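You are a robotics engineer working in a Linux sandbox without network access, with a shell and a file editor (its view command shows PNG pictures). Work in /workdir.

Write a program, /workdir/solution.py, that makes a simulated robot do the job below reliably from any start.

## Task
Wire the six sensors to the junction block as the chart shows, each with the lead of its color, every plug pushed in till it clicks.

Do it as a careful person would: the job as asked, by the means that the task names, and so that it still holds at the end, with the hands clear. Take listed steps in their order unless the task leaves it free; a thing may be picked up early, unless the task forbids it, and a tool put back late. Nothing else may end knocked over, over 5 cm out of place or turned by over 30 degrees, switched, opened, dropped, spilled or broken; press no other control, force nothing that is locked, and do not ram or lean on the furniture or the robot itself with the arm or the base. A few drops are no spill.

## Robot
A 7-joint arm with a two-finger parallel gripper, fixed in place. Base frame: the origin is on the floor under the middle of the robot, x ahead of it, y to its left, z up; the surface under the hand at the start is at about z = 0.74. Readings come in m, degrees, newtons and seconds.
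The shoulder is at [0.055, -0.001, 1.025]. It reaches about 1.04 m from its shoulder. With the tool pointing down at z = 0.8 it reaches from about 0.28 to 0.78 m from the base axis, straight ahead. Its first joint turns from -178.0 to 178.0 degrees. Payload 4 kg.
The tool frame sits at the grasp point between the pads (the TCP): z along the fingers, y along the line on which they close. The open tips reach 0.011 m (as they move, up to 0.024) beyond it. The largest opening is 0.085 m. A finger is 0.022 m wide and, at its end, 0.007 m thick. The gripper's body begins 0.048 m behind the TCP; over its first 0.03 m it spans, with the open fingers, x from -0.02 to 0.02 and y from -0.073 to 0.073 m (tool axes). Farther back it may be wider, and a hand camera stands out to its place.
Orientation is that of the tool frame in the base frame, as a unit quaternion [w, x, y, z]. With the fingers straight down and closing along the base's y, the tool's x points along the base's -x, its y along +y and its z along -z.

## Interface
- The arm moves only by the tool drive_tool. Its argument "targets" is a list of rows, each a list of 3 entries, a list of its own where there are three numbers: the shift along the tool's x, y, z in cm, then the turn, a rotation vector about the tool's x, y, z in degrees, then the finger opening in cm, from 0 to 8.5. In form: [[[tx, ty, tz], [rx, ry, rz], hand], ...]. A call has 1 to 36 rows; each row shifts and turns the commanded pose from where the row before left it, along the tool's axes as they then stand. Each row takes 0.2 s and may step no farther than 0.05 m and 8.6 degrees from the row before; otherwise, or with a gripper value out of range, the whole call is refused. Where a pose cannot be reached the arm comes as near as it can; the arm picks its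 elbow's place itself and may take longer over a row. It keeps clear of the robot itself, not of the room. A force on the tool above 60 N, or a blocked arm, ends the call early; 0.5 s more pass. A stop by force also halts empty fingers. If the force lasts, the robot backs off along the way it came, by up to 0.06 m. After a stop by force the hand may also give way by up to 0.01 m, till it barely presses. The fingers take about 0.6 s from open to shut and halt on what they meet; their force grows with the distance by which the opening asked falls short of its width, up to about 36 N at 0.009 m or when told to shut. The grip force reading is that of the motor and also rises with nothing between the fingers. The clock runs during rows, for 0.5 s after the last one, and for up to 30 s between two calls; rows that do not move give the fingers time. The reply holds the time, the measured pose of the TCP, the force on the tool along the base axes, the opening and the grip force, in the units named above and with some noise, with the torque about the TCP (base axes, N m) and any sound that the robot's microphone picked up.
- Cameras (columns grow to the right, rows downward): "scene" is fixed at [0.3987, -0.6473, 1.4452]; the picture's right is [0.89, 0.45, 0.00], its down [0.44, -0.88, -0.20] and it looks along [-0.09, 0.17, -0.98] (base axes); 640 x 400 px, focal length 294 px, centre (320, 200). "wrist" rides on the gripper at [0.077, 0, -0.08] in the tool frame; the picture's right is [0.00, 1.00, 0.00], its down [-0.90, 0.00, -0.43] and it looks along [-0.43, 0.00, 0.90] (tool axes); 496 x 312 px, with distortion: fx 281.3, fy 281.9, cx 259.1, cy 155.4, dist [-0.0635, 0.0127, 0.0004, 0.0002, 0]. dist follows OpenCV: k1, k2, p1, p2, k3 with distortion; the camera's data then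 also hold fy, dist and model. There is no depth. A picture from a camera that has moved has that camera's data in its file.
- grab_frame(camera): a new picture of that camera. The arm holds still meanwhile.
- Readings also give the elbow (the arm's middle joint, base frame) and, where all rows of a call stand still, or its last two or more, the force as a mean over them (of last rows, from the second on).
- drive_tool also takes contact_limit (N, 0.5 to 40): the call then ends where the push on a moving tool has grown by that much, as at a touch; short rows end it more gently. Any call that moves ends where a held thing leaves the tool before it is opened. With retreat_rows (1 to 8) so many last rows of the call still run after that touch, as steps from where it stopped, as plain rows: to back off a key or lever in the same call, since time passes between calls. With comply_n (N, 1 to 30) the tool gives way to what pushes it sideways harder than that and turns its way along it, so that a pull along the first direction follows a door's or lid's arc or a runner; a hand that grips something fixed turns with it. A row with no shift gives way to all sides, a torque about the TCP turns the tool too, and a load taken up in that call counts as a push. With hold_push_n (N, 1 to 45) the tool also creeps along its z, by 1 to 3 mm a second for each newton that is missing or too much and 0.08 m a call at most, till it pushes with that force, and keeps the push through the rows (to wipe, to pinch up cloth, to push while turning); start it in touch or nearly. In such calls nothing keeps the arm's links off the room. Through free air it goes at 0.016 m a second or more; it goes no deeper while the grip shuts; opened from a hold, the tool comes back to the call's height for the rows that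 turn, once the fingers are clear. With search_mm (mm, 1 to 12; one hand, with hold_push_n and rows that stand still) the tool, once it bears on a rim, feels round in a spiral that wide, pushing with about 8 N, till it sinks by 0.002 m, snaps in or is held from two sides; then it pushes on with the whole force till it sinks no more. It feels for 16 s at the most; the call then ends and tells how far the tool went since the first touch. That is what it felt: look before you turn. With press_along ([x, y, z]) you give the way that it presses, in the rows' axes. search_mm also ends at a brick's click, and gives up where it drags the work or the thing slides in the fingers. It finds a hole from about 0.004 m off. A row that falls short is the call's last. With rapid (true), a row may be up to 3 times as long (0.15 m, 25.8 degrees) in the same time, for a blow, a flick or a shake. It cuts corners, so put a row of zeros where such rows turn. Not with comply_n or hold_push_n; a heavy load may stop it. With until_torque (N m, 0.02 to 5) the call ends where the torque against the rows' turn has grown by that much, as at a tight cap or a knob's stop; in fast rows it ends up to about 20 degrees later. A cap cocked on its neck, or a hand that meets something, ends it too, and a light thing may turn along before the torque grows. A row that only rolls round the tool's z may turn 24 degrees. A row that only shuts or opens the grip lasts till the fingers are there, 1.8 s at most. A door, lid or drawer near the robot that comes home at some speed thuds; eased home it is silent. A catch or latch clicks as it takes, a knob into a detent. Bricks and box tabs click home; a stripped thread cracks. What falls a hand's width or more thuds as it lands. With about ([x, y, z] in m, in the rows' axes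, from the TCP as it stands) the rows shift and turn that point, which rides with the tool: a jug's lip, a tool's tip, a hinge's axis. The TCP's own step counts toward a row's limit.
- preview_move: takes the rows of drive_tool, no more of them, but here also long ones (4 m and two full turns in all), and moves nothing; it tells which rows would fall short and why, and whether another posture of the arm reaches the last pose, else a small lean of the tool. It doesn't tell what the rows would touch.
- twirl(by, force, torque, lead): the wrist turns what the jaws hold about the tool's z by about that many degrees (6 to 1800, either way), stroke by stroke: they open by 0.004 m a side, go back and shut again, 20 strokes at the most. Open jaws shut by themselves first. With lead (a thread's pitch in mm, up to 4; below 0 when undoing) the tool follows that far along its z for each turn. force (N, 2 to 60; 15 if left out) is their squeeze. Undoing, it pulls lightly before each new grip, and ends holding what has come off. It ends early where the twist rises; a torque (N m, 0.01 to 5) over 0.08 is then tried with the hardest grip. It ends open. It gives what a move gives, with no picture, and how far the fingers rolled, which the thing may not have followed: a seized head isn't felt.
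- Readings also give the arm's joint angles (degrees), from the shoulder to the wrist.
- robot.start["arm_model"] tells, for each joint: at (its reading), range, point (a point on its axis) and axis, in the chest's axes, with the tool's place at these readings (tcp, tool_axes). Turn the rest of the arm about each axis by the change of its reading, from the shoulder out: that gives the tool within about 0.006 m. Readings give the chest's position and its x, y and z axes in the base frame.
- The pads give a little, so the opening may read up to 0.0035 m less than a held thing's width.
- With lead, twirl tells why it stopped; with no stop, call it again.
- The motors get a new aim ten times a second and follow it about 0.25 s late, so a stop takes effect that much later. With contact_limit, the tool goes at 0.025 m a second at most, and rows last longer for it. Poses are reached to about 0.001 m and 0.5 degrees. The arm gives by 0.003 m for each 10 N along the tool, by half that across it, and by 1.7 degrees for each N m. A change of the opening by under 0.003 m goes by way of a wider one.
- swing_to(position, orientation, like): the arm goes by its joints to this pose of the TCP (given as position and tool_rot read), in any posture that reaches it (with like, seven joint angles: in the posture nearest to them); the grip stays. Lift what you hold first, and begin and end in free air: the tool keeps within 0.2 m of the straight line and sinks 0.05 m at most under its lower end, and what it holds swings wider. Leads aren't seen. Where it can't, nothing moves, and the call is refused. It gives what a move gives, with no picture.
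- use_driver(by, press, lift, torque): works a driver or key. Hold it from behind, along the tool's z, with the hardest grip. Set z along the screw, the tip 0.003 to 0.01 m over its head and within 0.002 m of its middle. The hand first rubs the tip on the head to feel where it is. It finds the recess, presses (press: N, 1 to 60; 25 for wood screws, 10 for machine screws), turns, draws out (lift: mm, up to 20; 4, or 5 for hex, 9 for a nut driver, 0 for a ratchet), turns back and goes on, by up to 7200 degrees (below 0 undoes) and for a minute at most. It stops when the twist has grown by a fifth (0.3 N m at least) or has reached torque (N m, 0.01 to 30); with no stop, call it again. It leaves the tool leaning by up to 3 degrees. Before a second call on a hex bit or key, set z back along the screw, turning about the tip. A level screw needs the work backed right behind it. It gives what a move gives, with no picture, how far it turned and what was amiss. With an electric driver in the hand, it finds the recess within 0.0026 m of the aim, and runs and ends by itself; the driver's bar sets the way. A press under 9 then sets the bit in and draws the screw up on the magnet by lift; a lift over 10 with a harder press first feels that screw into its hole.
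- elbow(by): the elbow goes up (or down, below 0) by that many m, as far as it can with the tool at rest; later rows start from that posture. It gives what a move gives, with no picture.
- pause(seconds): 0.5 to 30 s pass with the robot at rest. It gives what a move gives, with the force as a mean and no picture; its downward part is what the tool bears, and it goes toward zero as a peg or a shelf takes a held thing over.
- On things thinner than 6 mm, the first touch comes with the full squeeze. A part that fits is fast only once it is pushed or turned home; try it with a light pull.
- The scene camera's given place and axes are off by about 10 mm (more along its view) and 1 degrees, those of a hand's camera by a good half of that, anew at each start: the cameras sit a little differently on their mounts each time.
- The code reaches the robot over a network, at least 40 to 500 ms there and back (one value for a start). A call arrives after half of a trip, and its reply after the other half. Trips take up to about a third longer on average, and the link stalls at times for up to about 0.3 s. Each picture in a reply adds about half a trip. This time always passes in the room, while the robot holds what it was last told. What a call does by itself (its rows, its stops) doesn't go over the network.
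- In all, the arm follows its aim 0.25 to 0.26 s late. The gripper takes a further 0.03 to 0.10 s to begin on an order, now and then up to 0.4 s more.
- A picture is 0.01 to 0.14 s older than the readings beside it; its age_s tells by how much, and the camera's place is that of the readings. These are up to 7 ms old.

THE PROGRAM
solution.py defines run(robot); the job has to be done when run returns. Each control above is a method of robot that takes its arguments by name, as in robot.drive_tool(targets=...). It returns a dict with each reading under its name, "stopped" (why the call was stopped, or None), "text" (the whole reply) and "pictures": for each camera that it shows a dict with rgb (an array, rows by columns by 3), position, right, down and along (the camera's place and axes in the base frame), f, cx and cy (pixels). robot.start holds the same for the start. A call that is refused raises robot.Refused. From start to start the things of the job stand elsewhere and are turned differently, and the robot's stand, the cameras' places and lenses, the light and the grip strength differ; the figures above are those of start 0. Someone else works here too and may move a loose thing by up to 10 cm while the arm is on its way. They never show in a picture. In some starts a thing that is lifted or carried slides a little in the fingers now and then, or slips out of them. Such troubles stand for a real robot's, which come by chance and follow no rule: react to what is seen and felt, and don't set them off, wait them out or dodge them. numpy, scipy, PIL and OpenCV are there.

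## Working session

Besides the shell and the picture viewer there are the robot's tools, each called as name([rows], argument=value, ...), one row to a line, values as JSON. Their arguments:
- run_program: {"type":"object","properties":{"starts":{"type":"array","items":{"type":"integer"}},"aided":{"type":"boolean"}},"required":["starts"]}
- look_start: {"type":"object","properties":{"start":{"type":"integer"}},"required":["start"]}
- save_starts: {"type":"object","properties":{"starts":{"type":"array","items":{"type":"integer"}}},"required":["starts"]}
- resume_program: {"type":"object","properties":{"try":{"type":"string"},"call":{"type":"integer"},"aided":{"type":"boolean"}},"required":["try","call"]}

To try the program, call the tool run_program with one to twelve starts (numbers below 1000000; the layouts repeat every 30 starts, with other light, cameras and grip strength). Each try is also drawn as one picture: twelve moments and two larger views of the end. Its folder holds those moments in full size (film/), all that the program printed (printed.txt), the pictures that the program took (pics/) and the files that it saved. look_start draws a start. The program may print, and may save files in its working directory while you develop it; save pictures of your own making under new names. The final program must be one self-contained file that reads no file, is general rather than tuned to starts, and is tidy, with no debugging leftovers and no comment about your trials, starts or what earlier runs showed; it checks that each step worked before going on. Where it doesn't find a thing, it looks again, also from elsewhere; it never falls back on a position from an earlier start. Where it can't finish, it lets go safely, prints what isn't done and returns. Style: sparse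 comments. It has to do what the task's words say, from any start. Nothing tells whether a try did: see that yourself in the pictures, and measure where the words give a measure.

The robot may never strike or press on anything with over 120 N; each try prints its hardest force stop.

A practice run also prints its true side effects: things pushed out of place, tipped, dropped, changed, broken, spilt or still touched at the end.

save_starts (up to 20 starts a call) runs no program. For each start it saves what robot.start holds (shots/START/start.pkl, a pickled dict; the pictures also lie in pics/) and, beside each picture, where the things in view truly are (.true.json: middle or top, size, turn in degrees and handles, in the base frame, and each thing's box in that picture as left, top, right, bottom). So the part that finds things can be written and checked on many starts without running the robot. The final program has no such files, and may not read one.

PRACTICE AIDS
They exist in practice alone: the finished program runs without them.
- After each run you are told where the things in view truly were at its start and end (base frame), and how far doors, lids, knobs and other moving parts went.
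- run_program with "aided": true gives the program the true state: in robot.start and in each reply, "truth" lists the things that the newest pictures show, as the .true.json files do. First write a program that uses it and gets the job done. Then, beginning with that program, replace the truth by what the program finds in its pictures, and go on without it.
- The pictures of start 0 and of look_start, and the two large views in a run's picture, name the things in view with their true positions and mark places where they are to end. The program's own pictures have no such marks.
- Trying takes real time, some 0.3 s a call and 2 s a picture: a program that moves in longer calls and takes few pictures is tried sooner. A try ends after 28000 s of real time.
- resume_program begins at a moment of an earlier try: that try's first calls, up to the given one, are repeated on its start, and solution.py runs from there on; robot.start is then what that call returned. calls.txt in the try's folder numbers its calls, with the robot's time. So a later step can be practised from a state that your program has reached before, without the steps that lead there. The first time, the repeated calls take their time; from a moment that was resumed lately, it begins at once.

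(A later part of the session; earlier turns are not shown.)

```bash
cd /workdir/dev; wc -l p*.py wrap.py; cat p8_job.py
```

```text
  286 p1_base.py
  163 p2_view.py
  162 p3_rail.py
   93 p4_chart.py
  171 p5_plug.py
  131 p6_bench.py
  222 p7_hand.py
  546 p8_job.py
   84 wrap.py
 1858 total


# --------------------------------------------------------------------- job

TRIES = 10         # for each lead
SPAN = 0.34        # how far apart a lead's plugs may be put
HANGING = 0.55     # the height at which a lead hangs free
OVER_RAIL = 0.05   # and how much more it needs to clear the rail
SIDES = {SENSORS: -1, BLOCK: 1}
STATIONS = {-1: [(-0.4, 0.15), (-0.4, -0.05)], 0: [(0, -0.03)], 1: [(0.4, -0.05), (0.4, 0.15)]}
EVERYWHERE = [*STATIONS[-1], *STATIONS[0], *STATIONS[1]]


class Job(Hand):
    def __init__(self, robot):
        super().__init__(robot)
        self.wiring = {}
        self.failures = dict.fromkeys(COLOURS, 0)
        self.missed = {colour: [] for colour in COLOURS}   # places where a plug could not be taken

    # ---- getting to know the bench

    def find_rail(self):
        best = (0.0, None)
        for z, side in product((1.24, 1.3), (0, -40, 40, -75, 75)):
            if self.arm.swing(0.46 * heading(rad(side)) + z * UP, tool_axes(rad(side), rad(25))):
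                best = max(best, rail_in(self.look([])), key=lambda found: found[0])
            if best[0] > 0.62:
                break
        if best[0] < 0.5:
            raise Trouble("the sensors and the block are not in sight")
        return best[1]

    def view_chart(self, attempt=0):
        """Finds where the chart stands, and gives its lines if they can be read."""
        bench = self.bench
        u, distance = ((0, 0.45), (0.08, 0.38), (-0.08, 0.38), (0, 0.55))[attempt % 4]
        view = self.look_at(bench.place(u, 0.2, 0.13), distance, bench.yaw, (60, 50, 70), [])
        chart = view and chart_in(view, bench.origin, bench.yaw)
        if chart:
            bench.chart = chart
            return read_chart(view, chart)
        return None

    def measure_rows(self, attempt):
        rows, views = list(self.bench.rows.values()), []
        for k, row in enumerate(rows):
            view = self.look_at(row.centre, 0.24 + 0.02 * attempt, row.yaw)
            if view:
                views.append(view)
                yaws, lifts = row.yaw + rad(np.arange(-6, 7, 1.5)), np.linspace(-0.024, 0.024, 5)
                score, found = match_tops(view, [(row.kind, 0)], row.centre, yaws, lifts, (0.36, 0.2), 0.002)
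                rows[k] = found[0] if score > 0.6 else row
        for k, side in ((1, 1), (0, 1), (0, -1), (1, -1)):
            point = rows[k].sockets.mean(0)
            views.append(self.look_at(point, 0.2 + 0.01 * attempt, bearing(point) + side * rad(152 - 8 * attempt), (-15, -5, -25)))
        return survey([view for view in views if view], rows)

    def prepare(self):
        self.rise(TABLE_Z + 0.42)
        for attempt in range(4):
            self.bench = None
            self.bench = Bench(self.find_rail(), None)
            self.view_chart(attempt)
            measured = self.measure_rows(attempt)
            self.rise(TABLE_Z + 0.42)
            if measured:
                break
        else:
            raise Trouble("the sockets could not be measured")
        self.bench, self.mount = Bench(measured[0], self.bench.chart), measured[1]
        for attempt in range(8):
            self.wiring = self.view_chart(attempt) or {}
            if self.wiring:
                return
        raise Trouble("the chart could not be read")

    def unfinished(self):
        return [colour for colour in self.wiring if len(self.bench.ends_done(colour)) < 2]

    def scan(self, places, distance=0.42):
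        views = [self.look_at(self.bench.place(u, v), distance) for u, v in places]
        self.bench.record([view for view in views if view], self.unfinished())

    def side_of(self, point):
        return 1 if self.bench.local(point)[0] > 0 else -1

    # ---- planning

    def socket(self, colour, kind):
        row = self.bench.rows[kind]
        return row.sockets[self.wiring[colour][kind == BLOCK]], row.inward

    def offset(self, colour, kind):
        """How far the lead's socket in this row is from the middle of the rail."""
        return abs(self.bench.local(self.socket(colour, kind)[0])[0])

    def row_costs(self, plug):
        """A lead's free end stays clear of the rail if its first socket is an outer one, on the side to which it curls."""
        twins = [other.centre - plug.centre for other in self.bench.loose
                 if other.colour == plug.colour and 0.015 < np.linalg.norm(other.centre - plug.centre) < 0.3]
        curl = -np.sign(twins[0] @ plug.aside) if twins else 0
        return {kind: 70 * max(0.0, 0.15 - self.offset(plug.colour, kind)) + 1.75 * (1 - curl * side)
                + 1.0 * (side != self.side_of(plug.centre)) for kind, side in SIDES.items()}

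    def row_for(self, plug):
        done = self.bench.ends_done(plug.colour)
        return min((kind for kind in SIDES if kind not in done), key=self.row_costs(plug).get)

    def anchor(self, colour):
        """Where the cable leaves the lead's seated plug, if it has one."""
        done = self.bench.ends_done(colour)
        return self.bench.seated[colour, done[0]].at([-0.03, 0, 0]) if done else None

    def before(self, held, kind, gap, height=0.0):
        """The tool pose with the held plug's tip this far before its socket."""
        socket, inward = self.socket(held.colour, kind)
        return tool_for(held, socket - (PLUG_TIP + gap) * inward + height * UP, inward)

    def fits(self, held, kind, margin=0.004):
        home, hover = self.before(held, kind, SEATED - PLUG_TIP), self.before(held, kind, 0.03, 0.07)
        return held.axis[0] > 0.7 and self.room([home], 0.024)[0] > margin and self.reaches(*home) and self.reaches(*hover)

    def plan(self, plug, styles=STYLES):
        """The cheapest grasp of a plug, or None; it gets more wary with each miss at that place."""
        solids = self.obstacles() + [other.solid() for other in self.bench.loose if other is not plug]
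        misses = sum(np.linalg.norm(plug.centre - place) < 0.015 for place in self.missed[plug.colour])
        begun = bool(self.bench.ends_done(plug.colour))
        floor = TABLE_Z + (CABLE + 0.0005 if plug.crowded and misses else 0.0015)
        best = None
        for style in styles if misses < 3 - begun else ():
            if best and style[0] >= best.cost:
                break
            grasp = Grasp(plug, style, floor)
            room = self.room(grasp.sweep(), grasp.opening, solids).min() - 0.002 * misses
            if room > 0.001 and grasp.depth < 0.027 and self.reaches(grasp.p, grasp.R) and self.reaches(grasp.above, grasp.R):
                grasp.direct = self.fits(in_hand(plug, grasp.p, grasp.R), self.row_for(plug))
                grasp.cost += 200 * max(0.0, 0.006 - room) + 2 * (not grasp.direct) + 2 * misses
                if (grasp.direct or not begun) and (not best or grasp.cost < best.cost):
                    best = grasp
        return best

    def landing(self, colour, kind):
        """Where the free end can best come down while the other goes to this row, and how cramped it is there."""
        bench, side, first = self.bench, SIDES[kind], self.offset(colour, kind)
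        clutter = bench.clutter(colour)
        best_u, best_v = ((0.41, -0.02), (0.45, -0.04), (0.42, 0.02))[self.failures[colour] % 3]
        options = []
        for u, v in product(np.arange(0.38, max(0.495 - 0.02 * self.failures[colour], 0.455), 0.01), np.arange(-0.06, 0.041, 0.01)):
            rest = min(u, first + 0.28)
            trail = [(u, v + 0.03), (u, v), (rest, v - 0.01), (0.8 * rest + 0.2 * first, v - 0.08)]
            cramped = bench.read(clutter, np.array([bench.place(side * a, b) for a, b in trail])).mean()
            options.append((cramped + 0.25 * np.hypot(u - best_u, v - best_v) + 0.4 * (u - rest), side * u, v))
        cost, u, v = min(options)
        return bench.place(u, v), cost

    def urgency(self, colour):
        """Leads go first that lie where the wiring will run, or that could be pushed off the table."""
        u, v = self.bench.extent(colour).T
        return 4 * ramp(np.sum((abs(u) < 0.3) & (v < 0.06)), 50, 300) + 8 * self.bench.peril(colour)

    def choose(self, colours):
        """The grasp that promises least trouble, or None."""
        options = []
        for colour in colours:
            covered = self.bench.covered_by(colour, [other for other in self.unfinished() if other != colour])
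            for plug in self.bench.loose:
                grasp = plug.colour == colour and self.plan(plug)
                if grasp:
                    cost = 0.4 * grasp.cost + 0.8 * plug.crowded + 4 * plug.covered + 9 * min(covered, 1.5) + 1.5 * self.failures[colour]
                    if not self.bench.ends_done(colour):
                        kind = self.row_for(plug)
                        cost += 0.4 * self.row_costs(plug)[kind] + 25 * self.landing(colour, kind)[1] - self.urgency(colour)
                    options.append((cost, grasp))
        return min(options, key=lambda option: option[0])[1] if options else None

    # ---- moving leads

    def hang(self, foot, lean):
        """Lifts the held lead till it hangs free above a place, or beside it if the lead catches."""
        arm, bench = self.arm, self.bench
        u, v, _ = bench.local(foot)
        self.carry([(arm.position + 0.05 * UP, arm.axes)])
        for du, dv in ((0, 0), (0, -0.08), (0.08, -0.04), (-0.08, -0.04)):
            top = bench.place(u + du, v + dv, HANGING + OVER_RAIL * (abs(u + du) < 0.34))
            with suppress(Trouble):
                return self.carry([(bench.place(u + du, v + dv, 0.24), arm.axes), (top, tool_axes(bearing(top), lean / 2 + rad(35)))])
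            if not self.holds():
                break
        raise Trouble("the lead caught or slipped")

    def lay(self, kind, lean):
        """Sets the hanging lead's free end on the table and draws the rest toward the robot; gives that place."""
        bench, side = self.bench, SIDES[kind]
        spot, _ = self.landing(self.held.colour, kind)
        (u, v, _), (here, _, _) = bench.local(np.array([spot, self.arm.position])) * [side, 1, 1]

        def pose(u, v, height, yaw=25, tilt=lean / 2 + rad(30)):
            return bench.place(side * u, v, height), tool_axes(bench.yaw + side * rad(yaw), tilt)

        if here < 0.34:
            self.carry([pose(max(here, -0.36), 0, HANGING + OVER_RAIL)], guarded=False)
            self.carry([pose(way, 0, HANGING + OVER_RAIL) for way in (0, 0.37) if way > here], guarded=False)
        self.carry([pose(u, v + 0.035, HANGING)], guarded=False)
        self.carry([pose(u, v + 0.035, 0.48), pose(u - 0.085, v - 0.07, 0.32),
                    pose(self.offset(self.held.colour, kind) + 0.02, -0.11, 0.18, 12, lean)], guarded=False)
        return spot

    def cross_over(self, anchor):
        """Brings the held end of a half-wired lead above its other end."""
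        arm, bench = self.arm, self.bench
        u, v, _ = bench.local(arm.position)
        R = tool_axes(bench.yaw, np.arcsin(np.clip(arm.axes[2, 0], 0, 0.6)))
        first = bench.local(anchor)[0]
        self.carry([(arm.position + 0.06 * UP, arm.axes),
                    (bench.place(0.75 * u + 0.25 * first, -0.1 if v < 0.03 else 0.6 * v, 0.18), arm.axes),
                    (bench.place(first, -0.1, 0.22), R)])

    def resting_places(self, former):
        """Clear spots nearby and headings for the held plug, the best first; if it had a former line, well beside that."""
        arm, bench, anchor = self.arm, self.bench, self.anchor(self.held.colour)
        points, cost = bench.spots(self.held.colour)
        way = np.linalg.norm((points - arm.position - arm.axes @ self.held.centre)[:, :2], axis=1)
        cost += 0.4 * way + 2 * np.maximum(np.linalg.norm(points[:, :2], axis=1) - 0.74, 0)
        if former:
            cost += 2 * np.maximum(0.1 - abs((points - former.centre) @ former.aside), 0)
        if anchor is None:
            u, v, _ = bench.local(points).T
            cost += np.maximum(0.08 - v, 0) + np.maximum(abs(u) - 0.42, 0)
        else:
            cost += 10 * (np.linalg.norm(points - anchor, axis=1) > SPAN)
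        facing = bearing(arm.axes @ self.held.axis)
        options = [(cost[k] + 0.02 * abs(wrap(yaw - facing)) + 0.1 * (anchor is None and not bench.open_ahead(points[k], yaw)), k, yaw)
                   for k in np.argsort(cost)[:120:2] for yaw in bearing(points[k]) + rad(np.array([0, 30, -30, 60, -60]))]
        return [(points[k], yaw) for _, k, yaw in sorted(options)]

    def set_down(self, former=None):
        """Lays the held plug where it can be taken again; gives that spot."""
        arm = self.arm
        for spot, yaw in self.resting_places(former):
            p, R = tool_for(self.held, spot + (PLUG_HALF + 0.001) * UP, heading(yaw))
            for level in (p[2] + 0.05, p[2] + 0.16) if self.free(p, R) and self.reaches(p + 0.1 * UP, R) else ():
                stops = [(arm.position + max(0.0, level - arm.position[2]) * UP, arm.axes), (p + (level - p[2]) * UP, R)]
                if self.room(route(stops), arm.width).min() > 0.01:
                    self.carry(stops + [(p + 0.02 * UP, R)])
                    arm.shift(p - arm.position, step=0.004, contact_limit=4)
                    self.release()
                    return spot
        raise Trouble("no place to lay the plug")

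    def necks(self, colour):
        """Grips right behind one of two plugs that touch, with a finger between their cables."""
        for plug, twin in permutations(self.bench.plugs(colour), 2):
            if np.linalg.norm(twin.centre - plug.centre) < 0.03 and plug.axis @ twin.axis > 0.8:
                line = Plug(colour, plug.centre, plug.axis + twin.axis)
                ahead, gap = np.array([line.axis, line.aside]) @ (twin.centre - plug.centre)
                if ahead > -0.008:
                    yield line.at([-0.037, np.sign(gap) * min(0.0, abs(gap) / 2 - 0.0107), -PLUG_HALF]), line.axis, PINCH

    def stretches(self, colour):
        """Grips where a lead's cable lies by itself, those close behind a plug first."""
        bench = self.bench
        places = bench.extent(colour)
        points = bench.origin + places @ [bench.along, bench.inward]
        ways = np.min([np.linalg.norm(points - head, axis=1) for head in bench.heads(colour)] + [np.ones(len(points))], 0)
        cost = abs(ways - 0.065) + bench.read(bench.clutter(colour), points) + 0.3 * abs(abs(places[:, 0]) - 0.43)
        cost += np.random.default_rng(self.failures[colour]).uniform(0, 0.02, len(points))
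        cost += 5 * np.maximum(np.linalg.norm(points[:, :2], axis=1) - 0.88, 0)
        for k in np.argsort(cost)[::9]:
            around = points[np.linalg.norm(points - points[k], axis=1) < 0.012]
            middle = around.mean(0)
            spread, axes = np.linalg.eigh(np.cov((around - middle)[:, :2].T, bias=True))
            along = heading(bearing(axes[:, 1]))
            for opening in (ASTRIDE, PINCH) if spread[0] < 0.0025 ** 2 and spread[1] > 0.006 ** 2 else ():
                steps = product((-0.011, 0, 0.011), np.outer((-1, 1), np.linspace(0.008, opening * 0.6 + 0.008, 6)).ravel())
                if bench.read(bench.layers["table"], middle + np.array(list(steps)) @ [along, np.cross(UP, along)]).min() > 0.3:
                    yield middle, along, opening

    def hold_for(self, colour):
        """Tool pose and opening to grip a loose lead by its cable."""
        for middle, along, opening in chain(self.necks(colour), self.stretches(colour)):
            outward = along * np.sign(along @ middle)
            if all(np.linalg.norm((middle - place)[:2]) > 0.008 for place in self.missed[colour]):
                for tilt, way in product(rad(np.array([0, 15, 30, 40])), (1, -1)):
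                    R = tool_axes(bearing(way * outward), way * tilt)
                    p = middle + (0.001 + 0.011 * np.sin(tilt)) * UP - FINGER_TIP * R[:, 2]
                    if all(self.room([(at, R)], opening)[0] > 0.004 and self.reaches(at, R) for at in (p, p - 0.07 * R[:, 2])):
                        return p, R, opening
        raise Trouble("the lead offers no hold")

    def draw_near(self, colour):
        """Lifts a loose lead by its cable and lays it on a clear strip, its plugs away from the robot and the table's side."""
        arm, bench = self.arm, self.bench
        side, clutter = self.side_of(arm.position), bench.clutter(colour)
        strips = [np.linspace(bench.place(side * (u - 0.07), 0.2), bench.place(side * u, -0.1), 9) for u in np.arange(0.44, 0.53, 0.02)]
        strip = min(strips, key=lambda strip: bench.read(clutter, strip).mean() + 0.1 * abs(side * bench.local(strip[0])[0] - 0.4))
        R = tool_axes(bench.yaw + side * rad(85))
        self.carry([(arm.position + 0.05 * UP, arm.axes), (arm.position + 0.44 * UP, arm.axes)])
        self.carry([(strip[1] + 0.44 * UP, R), (strip[1] + 0.33 * UP, R)], guarded=False)
        self.carry([(strip[-3] + 0.13 * UP, R), (strip[-1] + 0.03 * UP, R)])
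        self.release()
        return strip[2]

    def lay_out(self, colour):
        """Moves a loose lead by its cable so that a plug comes free; gives a grasp of it, or None."""
        arm, bench = self.arm, self.bench
        for _ in range(2):
            place = self.hold_for(colour)[0]
            head = min(bench.heads(colour), key=lambda head: np.linalg.norm(head - place), default=place)
            self.scan([bench.local((place + head) / 2 if np.linalg.norm(head - place) < 0.15 else place)[:2]], 0.24)
            p, R, arm.opening = self.hold_for(colour)
            if np.linalg.norm(p - place) < 0.04:
                break
        self.missed[colour].append(p + FINGER_TIP * R[:, 2])
        pose = self.close_on(p, R, -R[:, 2], (0.001, 0.009))
        way = min(((head - p - FINGER_TIP * R[:, 2]) * [1, 1, 0] for head in bench.heads(colour)), key=np.linalg.norm, default=UP)
        bench.loose, self.missed[colour] = [plug for plug in bench.loose if plug.colour != colour], []
        if np.linalg.norm(way) < 0.15:
            former = Plug(colour, [*(p + FINGER_TIP * R[:, 2] + way)[:2], TABLE_Z + PLUG_HALF], way)
            self.held = in_hand(former, *pose)
            place = self.set_down(former)
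        else:
            place = self.draw_near(colour)
        self.scan([bench.local(place)[:2]], 0.3)
        grasps = [self.plan(plug) for plug in bench.loose if plug.colour == colour]
        return min(filter(None, grasps), key=lambda grasp: grasp.cost + 1.5 * grasp.plug.crowded, default=None)

    # ---- plugging in

    def line_up(self, kind):
        """Brings the held plug before its socket, looking till it is found where it is thought to be."""
        for _ in range(3):
            tip = self.held.at([PLUG_TIP, 0, 0])
            self.carry([self.before(self.held, kind, 0.025, 0.02)])
            self.refit_held()
            if not self.fits(self.held, kind, -0.002):
                raise Trouble("the plug has turned in the fingers")
            if np.linalg.norm(self.held.at([PLUG_TIP, 0, 0]) - tip) < 0.003:
                break
        self.carry([self.before(self.held, kind, 0.012)])
        self.arm.settle(*self.before(self.held, kind, 0.004))

    def push_home(self, kind):
        arm = self.arm
        inward = self.bench.rows[kind].inward
        home, _ = self.before(self.held, kind, SEATED - PLUG_TIP)
        along = (arm.axes.T @ inward).tolist()
        arm.sounds.clear()
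        arm.drive([], rest=3, hold_push_n=24, search_mm=6, press_along=along)
        if not arm.clicked() and (home - arm.position) @ inward < 0.008:
            arm.drive([], rest=8, hold_push_n=30, press_along=along)
        arm.drive([], rest=2)

    def stays(self, kind):
        """Whether the held plug holds in its socket against a light pull."""
        arm, inward, pushed = self.arm, self.bench.rows[kind].inward, self.arm.position
        if self.holds():
            arm.shift(-0.01 * inward, step=0.0007, contact_limit=5 + max(0.0, -arm.force @ inward))
        return self.holds() and (pushed - arm.position) @ inward < 0.003

    def seat(self, kind, regripped=False):
        """Pushes the held plug in and lets go if it stays; one that stays without a click is pushed once more."""
        colour = self.held.colour
        socket, inward = self.socket(colour, kind)
        self.push_home(kind)
        if not self.stays(kind):
            self.arm.shift(-0.025 * inward, step=0.003, contact_limit=20)
            return False
        self.bench.seated[colour, kind] = Plug(colour, socket - SEATED * inward, inward)
        self.release()
        return self.arm.clicked() or regripped or self.reseat(colour, kind)

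    def take_seated(self, colour, kind):
        plug = self.bench.seated[colour, kind]
        try:
            self.take(Grasp(plug.moved(along=-0.001), STYLES[0], TABLE_Z))
        except Empty:
            del self.bench.seated[colour, kind]
            raise
        del self.bench.seated[colour, kind]
        self.held = self.held.moved(along=0.001)

    def reseat(self, colour, kind):
        """Takes a fresh, square hold of a plug in its socket and pushes again."""
        self.take_seated(colour, kind)
        return self.seat(kind, regripped=True)

    def plug_in(self, kind):
        self.carry([self.before(self.held, kind, 0.05, 0.13), self.before(self.held, kind, 0.03, 0.07)])
        for _ in range(3):
            self.line_up(kind)
            if self.seat(kind):
                return
        raise Trouble("the plug did not go in")

    def pick_up(self, grasp, creeping):
        """Looks at the plug again and takes it, if creeping where it will be by then; gives the grasp used."""
        bench = self.bench
        if not creeping and bench.chart.solid().distance(grasp.p) < 0.12:
            self.view_chart()
        colour, place = grasp.plug.colour, grasp.plug.centre
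        try:
            for _ in range(3):
                expected, plug = grasp.plug, self.sight(grasp, creeping)
                grasp, way = self.plan(plug, [grasp.style]) or self.plan(plug), plug.centre - expected.centre
                if not grasp:
                    break
                if creeping or np.linalg.norm(way) < 0.02:
                    self.take(grasp, way / (plug.time - expected.time) * (creeping and np.linalg.norm(way) > 0.006))
                    return grasp
            self.missed[colour] += [place] * 2 * (grasp is None)
            raise Trouble("the plug is hemmed in")
        except Trouble:
            self.missed[colour].append(place)
            raise

    def wire(self, grasp, creeping=False):
        """Takes a plug and seats it, or lays it where it can be taken better."""
        bench, colour = self.bench, grasp.plug.colour
        grasp = self.pick_up(grasp, creeping)
        side, kind, anchor = self.side_of(grasp.plug.centre), self.row_for(grasp.plug), self.anchor(colour)
        bench.loose = [other for other in bench.loose if other.colour != colour]
        places = STATIONS[side]
        if not grasp.direct:
            return self.scan([bench.local(self.set_down(grasp.plug))[:2], *places])
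        if anchor is None:
            self.hang(grasp.plug.at([-0.06, 0, 0]), grasp.style[2])
            places = (SIDES[kind] != side) * places + [bench.local(self.lay(kind, grasp.style[2]))[:2]]
        else:
            self.cross_over(anchor)
        self.plug_in(kind)
        self.scan(places)

    def start_over(self, colour):
        """Pulls a half-wired lead out again and lays its free end anew."""
        bench, kind = self.bench, self.bench.ends_done(colour)[0]
        self.take_seated(colour, kind)
        self.arm.shift(-0.03 * bench.rows[kind].inward, step=0.002, contact_limit=20)
        bench.loose = [other for other in bench.loose if other.colour != colour]
        self.missed[colour] = []
        try:
            self.hang(bench.place(SIDES[kind] * 0.3, -0.14), 0.0)
            spot = self.lay(kind, 0.0)
        finally:
            if self.holds():
                self.plug_in(kind)
        self.scan([bench.local(spot)[:2]])

    def let_go(self):
        """Leaves whatever is held on the table and lifts the hand."""
        arm = self.arm
        if self.holds():
            with suppress(Trouble):
                self.set_down()
        if arm.opening == 0:
            if arm.width > 0.001:
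                if arm.position[2] > TABLE_Z + 0.3 and not (self.held and self.bench.ends_done(self.held.colour)):
                    arm.move(self.bench.place(0.43 * self.side_of(arm.position), 0.05, 0.3), step=0.01, contact_limit=15)
                arm.shift((TABLE_Z + 0.03 - arm.position[2]) * UP, step=0.005, contact_limit=15)
            self.release()
        self.rise(TABLE_Z + 0.2)

    def search(self, colour):
        """Looks again, closer and wherever the lead shows, till a plug of it can be grasped."""
        bench, done = self.bench, self.bench.ends_done(colour)
        if done:
            self.scan([(SIDES[done[0]] * 0.36, -0.02)], 0.3)
            self.scan(STATIONS[SIDES[done[0]]])
            return self.choose([colour])
        self.scan(EVERYWHERE)
        places = [*product((-0.5, -0.3, -0.1, 0.1, 0.3, 0.5), (-0.1, 0.1)), *product((-0.5, -0.3, 0.3, 0.5), (0.3,))]
        shown = bench.extent(colour)
        for place in places:
            grasp = self.choose([colour])
            if grasp:
                return grasp
            if not len(shown) or np.linalg.norm(shown - place, axis=1).min() < 0.12:
                self.scan([place], 0.3)
        return self.choose([colour])

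    def advance(self):
        """Does the next step; tells whether any was left."""
        colours = [colour for colour in self.unfinished() if self.failures[colour] < TRIES]
        colours = [colour for colour in colours if self.bench.ends_done(colour)] or colours
        if not colours:
            return False
        grasp = self.choose(colours)
        colour = grasp.plug.colour if grasp else min(colours, key=self.failures.get)
        try:
            grasp = grasp or self.search(colour)
            self.failures[colour] += not (grasp and grasp.direct)
            if grasp:
                self.wire(grasp)
            elif self.bench.ends_done(colour):
                self.start_over(colour)
            else:
                grasp = self.lay_out(colour)
                if grasp:
                    self.wire(grasp, creeping=True)
        except Trouble:
            self.failures[colour] += 1
            self.let_go()
            self.scan(EVERYWHERE)
        return True

    # ---- checking

    def doubtful(self):
        """The seated plugs that don't look it from either of two views."""
        bench, doubts = self.bench, []
        for kind, row in bench.rows.items():
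            plugs = {key: plug for key, plug in bench.seated.items() if key[1] == kind}
            for distance, skew in ((0.22, 0), (0.27, 0.5)):
                view = plugs and self.look_at(row.sockets.mean(0) - SEATED * row.inward, distance, row.yaw + skew, solids=bench.fixtures())
                for key, plug in list(plugs.items()) if view else []:
                    seen = fit_plug(plug, [view], dict(along=0.002, aside=0.001, yaw=0.03))
                    if seen.body > 0.55 and np.linalg.norm(seen.centre - plug.centre) < 0.002:
                        del plugs[key]
            doubts += plugs
        return doubts

    def work(self):
        self.prepare()
        for _ in range(3):
            self.scan(EVERYWHERE)
            while self.advance():
                pass
            for colour, kind in self.doubtful():
                try:
                    self.reseat(colour, kind) or self.plug_in(kind)
                except Trouble:
                    self.let_go()
            if all(self.failures[colour] >= TRIES for colour in self.unfinished()):
                break


def run(robot):
    job = Job(robot)
    try:
        job.work()
    except (Trouble, robot.Refused) as trouble:
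        print("Stopped:", trouble)
    job.let_go()
    job.rise()
    left = job.unfinished() if job.wiring else COLOURS
    print("Not wired: the " + ", ".join(left) + " lead" if left else "All six sensors are wired.")
```

```bash
cd /workdir/dev; cat p7_hand.py
```

```text
# -------------------------------------------------------------------- hand

ASTRIDE = 0.026     # opening on the way to a plug
PINCH = 0.014       # and to a cable with little room
HELD_AT = 0.0185    # a plug's axis beyond the TCP
CABLE = 0.006
ALOFT = TABLE_Z + 0.33
STYLES = sorted((abs(tilt) / 30 + (tilt < 0) / 2 + abs(roll) / 9 + (opening < ASTRIDE) / 2 + (flip < 0),
                 flip, rad(tilt), rad(roll), opening)
                for flip, tilt, roll, opening in product((1, -1), range(-30, 41, 10), (0, -9, 9, -16, 16), (ASTRIDE, 0.021)))


class Grasp:
    """The open hand astride a plug, its tips no lower than floor."""

    def __init__(self, plug, style, floor):
        self.plug, self.style = plug, style
        self.cost, flip, tilt, roll, self.opening = style
        x, z = flip * plug.axis, -plug.above
        self.R = R = np.column_stack([x, np.cross(z, x), z]) @ turn([roll, 0, 0]) @ turn([0, tilt, 0])
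        self.up = unit(UP - R[2, 1] * R[:, 1])
        p = plug.centre - HELD_AT * R[:, 2]
        lowest = min((p + finger(self.opening, side)[0] @ R.T)[:, 2].min() for side in (-1, 1))
        self.p = p + self.up * max(0.0, floor - lowest) / self.up[2]
        self.above = self.p - 0.09 * R[:, 2]
        self.depth = (plug.centre - self.p) @ R[:, 2]
        self.direct = False

    def sweep(self):
        ways = [-s * self.R[:, 2] for s in (0, 0.015, 0.03, 0.05, 0.09)] + [s * self.up for s in (0.02, 0.05, 0.1)]
        return [(self.p + way, self.R) for way in ways]


def in_hand(plug, p, R):
    """The plug in the tool's axes once the pads have squared it up."""
    return Plug(plug.colour, (plug.centre - p) @ R * [1, 0, 1], plug.axis @ R * [1, 0, 1], -UP)


def tool_for(held, centre, axis):
    """The tool pose that puts the held plug there, level."""
    goal = Plug(held.colour, centre, axis)
    R = np.column_stack([goal.axis, goal.aside, goal.above]) @ np.array([held.axis, held.aside, held.above])
    return centre - R @ held.centre, R


class Hand:
    """Moves about the bench, looks, and takes and lays down plugs."""

    def __init__(self, robot):
        self.robot, self.arm = robot, Arm(robot)
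        self.kinematics = self.arm.kinematics
        self.mount = np.zeros(6)
        self.bench = None
        self.held = None

    def obstacles(self):
        return self.bench.solids() if self.bench else []

    def room(self, poses, opening, solids=None):
        """For each pose, how far the hand is from the solids."""
        middles, radii = hand_balls(opening)
        points = np.array([p + middles @ R.T for p, R in poses])
        gaps = [(solid.distance(points) - radii).min(1) for solid in (self.obstacles() if solids is None else solids)]
        return np.min(gaps + [np.ones(len(poses))], 0)

    def reaches(self, p, R):
        q = self.kinematics.solve(p, R)
        return q is not None and all(solid.distance(self.kinematics.forearm(q)).min() > 0.065 for solid in self.obstacles())

    def free(self, p, R, margin=0.015):
        return self.room([(p, R)], self.arm.opening)[0] > margin and self.reaches(p, R)

    def way_to(self, p, R):
        """Poses that lead to a pose, over whatever stands between."""
        near, opening = self.kinematics.near, max(self.arm.opening, self.arm.width)
        ends = [(self.arm.position, self.arm.axes), (p, R)]
        needed = min(0.03, *self.room(ends, opening)) - 0.003
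        lowest = TABLE_Z + (0.18 if np.linalg.norm((p - ends[0][0])[:2]) > 0.13 else 0.09)
        for level in np.arange(lowest, TABLE_Z + 0.46, 0.06):
            raised = [near(q + (level - q[2]) * UP, axes) for q, axes in ends if q[2] < level]
            poses = route([ends[0], *raised, ends[1]])
            if self.room(poses, opening).min() >= needed:
                return [near(*pose) for pose in poses[:-1]] + [(p, R)]
        raise Trouble("no free way")

    def swing_over(self, p, R):
        """Goes by the joints, which also sets the elbow right, if that way is free."""
        q = self.kinematics.solve(p, R)
        if q is None:
            return False
        poses = [self.kinematics.forward(between)[:2] for between in np.linspace(self.arm.joints, q, 16)]
        return self.room(poses, 0.085).min() > 0.03 and min(at[2] for at, _ in poses) > TABLE_Z + 0.2 and self.arm.swing(p, R)

    def travel(self, p, R):
        arm, kinematics = self.arm, self.kinematics
        if not kinematics.stable(arm.joints) or not kinematics.stable(kinematics.solve(p, R)) and p[2] > ALOFT - 0.06:
            self.rise(ALOFT - 0.05)
            over = (p, R) if p[2] > ALOFT - 0.06 else kinematics.near(p + (ALOFT - 0.05 - p[2]) * UP, R)
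            if self.swing_over(*over) and arm.miss(p, R)[0] < 0.005:
                return
        if not arm.follow(self.way_to(p, R)) or arm.miss(p, R)[0] > 0.01:
            raise Trouble("the arm did not get there")

    def rise(self, level=ALOFT):
        arm = self.arm
        if arm.position[2] < level - 0.01:
            poses = route([(arm.position, arm.axes), (arm.position + (level - arm.position[2]) * UP, arm.axes)])
            arm.follow([self.kinematics.near(*pose) for pose in poses])

    def carry(self, stops, guarded=True):
        """Takes what is held through the stops; if guarded, slowly and halting at a pull."""
        arm, near = self.arm, self.kinematics.near
        poses = [near(*pose) for pose in route([(arm.position, arm.axes)] + [near(*stop) for stop in stops])]
        if not (arm.follow(poses, step=0.02, swivel=5.0, contact_limit=6) if guarded else arm.glide(poses, 0.014)):
            raise Trouble("the lead caught or slipped")

    def look(self, solids=None):
        self.arm.drive([], rest=1 if abs(self.arm.width - self.arm.opening) < 0.005 or self.held else 3)
        view = View(self.robot.grab_frame(camera="wrist")["pictures"]["wrist"], self.arm, self.mount)
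        view.sort_colours(self.obstacles() if solids is None else solids)
        return view

    def look_at(self, point, distance, yaw=None, tilts=(25, 35, 15, 45, 55), solids=None):
        self.arm.opening = 0.085
        for farther, tilt in product((0, 0.08, 0.16), tilts):
            pose = pose_to_see(point, bearing(point) if yaw is None else yaw, rad(tilt), distance + farther)
            if self.free(*pose):
                try:
                    self.travel(*pose)
                    return self.look(solids)
                except Trouble:
                    self.rise()
        return None

    def spot(self, expected, stand, R):
        """A view from a stand, the plug in it that is most like the expected one, and the others of its colour."""
        self.travel(stand, R)
        view = self.look()
        seen = plugs_in(view, expected.colour, expected.centre, 0.18, expected.centre[2])
        plug = min((plug for plug in seen if plug.axis @ expected.axis > 0.8), default=None,
                   key=lambda plug: np.linalg.norm((plug.centre - expected.centre) @ np.column_stack([expected.axis, 2 * expected.aside])))
        return view, plug, [other for other in seen if other is not plug]

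    def sight(self, grasp, quick=False):
        """The plug as two close views show it, the second from straight above the grasp; if quick, from that alone."""
        expected, R = grasp.plug, grasp.R
        self.arm.opening = grasp.opening
        aside = unit(R[:, 1] * [1, 1, 0])
        shifts = [s * aside + h * UP for s, h in product((0.1, -0.1), (0.03, 0.08))] + [0.05 * UP - 0.07 * R[:, 0], 0.1 * UP]
        stand = next((grasp.above + shift for shift in shifts if self.free(grasp.above + shift, R)), grasp.above)
        before, first, _ = (None,) * 3 if quick else self.spot(expected, stand, R)
        view, plug, others = self.spot(expected, grasp.above + quick * 0.025 * expected.axis, R)
        self.bench.loose = [other for other in self.bench.loose if other is not expected and not (quick and other.colour == expected.colour)]
        if plug is None:
            raise Trouble("the plug is not where it was")
        plug = first and locate(first, plug, [before, view]) or plug
        self.bench.note([plug.inspect(view)] + others)
        return plug

    def close_on(self, p, R, way, widths, drift=0.0):
        """Comes down against `way` onto a pose and grips a thing of such a width, which may drift; gives the pose it gripped in."""
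        arm = self.arm
        opening, begun = arm.opening, arm.time

        def aim(delay):
            return p + drift * (arm.time + delay - begun)

        if not np.any(drift) and arm.miss(p + 0.09 * way, R)[0] > 0.015:
            self.travel(p + 0.07 * way, R)
        arm.settle(aim(3) + 0.03 * way, R, 0.001, tries=1 if np.any(drift) else 4)
        if arm.shift(aim(2.5) - arm.position, step=0.004, contact_limit=6):
            arm.settle(aim(1.6), R, 0.0, tries=1)
        elif np.linalg.norm(arm.position - p) < CABLE + 0.001:
            arm.shift(0.0015 * way)
        else:
            arm.shift(0.08 * way)
            raise Trouble("something is in the fingers' way")
        for _ in range(2):
            pose = arm.position - aim(0.5) + p, arm.axes
            arm.grip(0.0)
            if widths[0] < arm.width < widths[1]:
                return pose
            too_wide = arm.width > widths[0]
            arm.grip(opening)
            if not too_wide:
                break
            arm.shift(0.005 * way)   # above a cable that lies alongside
        arm.shift(0.08 * way)
        raise Trouble("the fingers caught too much") if too_wide else Empty("the fingers missed")

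    def take(self, grasp, drift=0.0):
        self.arm.opening = grasp.opening
        widest = 0.0175 if grasp.plug.crowded else 0.0225   # it may stand on an edge
        self.held = in_hand(grasp.plug, *self.close_on(grasp.p, grasp.R, -grasp.R[:, 2], (0.012, widest), drift))

    def holds(self):
        return self.held is not None and self.arm.width > 0.011

    def release(self, opening=0.024):
        self.held = None
        self.arm.grip(opening)
        self.rise(self.arm.position[2] + 0.1)

    def refit_held(self):
        """Looks at the plug in the fingers, in case it has slid."""
        arm, colour = self.arm, self.held.colour
        view = self.look(self.bench.fixtures())
        view.clear[colour] *= colour != "white"   # its body lies in the hand's shadow
        view.maps[colour] = ramp(view.maps[colour], 0.05, 0.4) * view.clear[colour]
        expected = self.held.carried(arm.position, arm.axes)
        steps = dict(along=0.002, aside=0.001, above=0.001, yaw=0.03, pitch=0.08)
        leeway = dict(along=0.004, aside=0.001, above=0.001, yaw=0.02, pitch=0.05)
        for along in (0, -0.008, 0.008):
            plug = fit_plug(expected.moved(along=along), [view], steps, leeway)
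            if plug.nose > 0.6:
                break
        if not self.holds() or plug.nose < 0.6:
            raise Trouble("the plug does not sit well in the fingers")
        local = plug.carried(-arm.position @ arm.axes, arm.axes.T)
        self.held = Plug(plug.colour, local.centre, local.axis, -UP)
```

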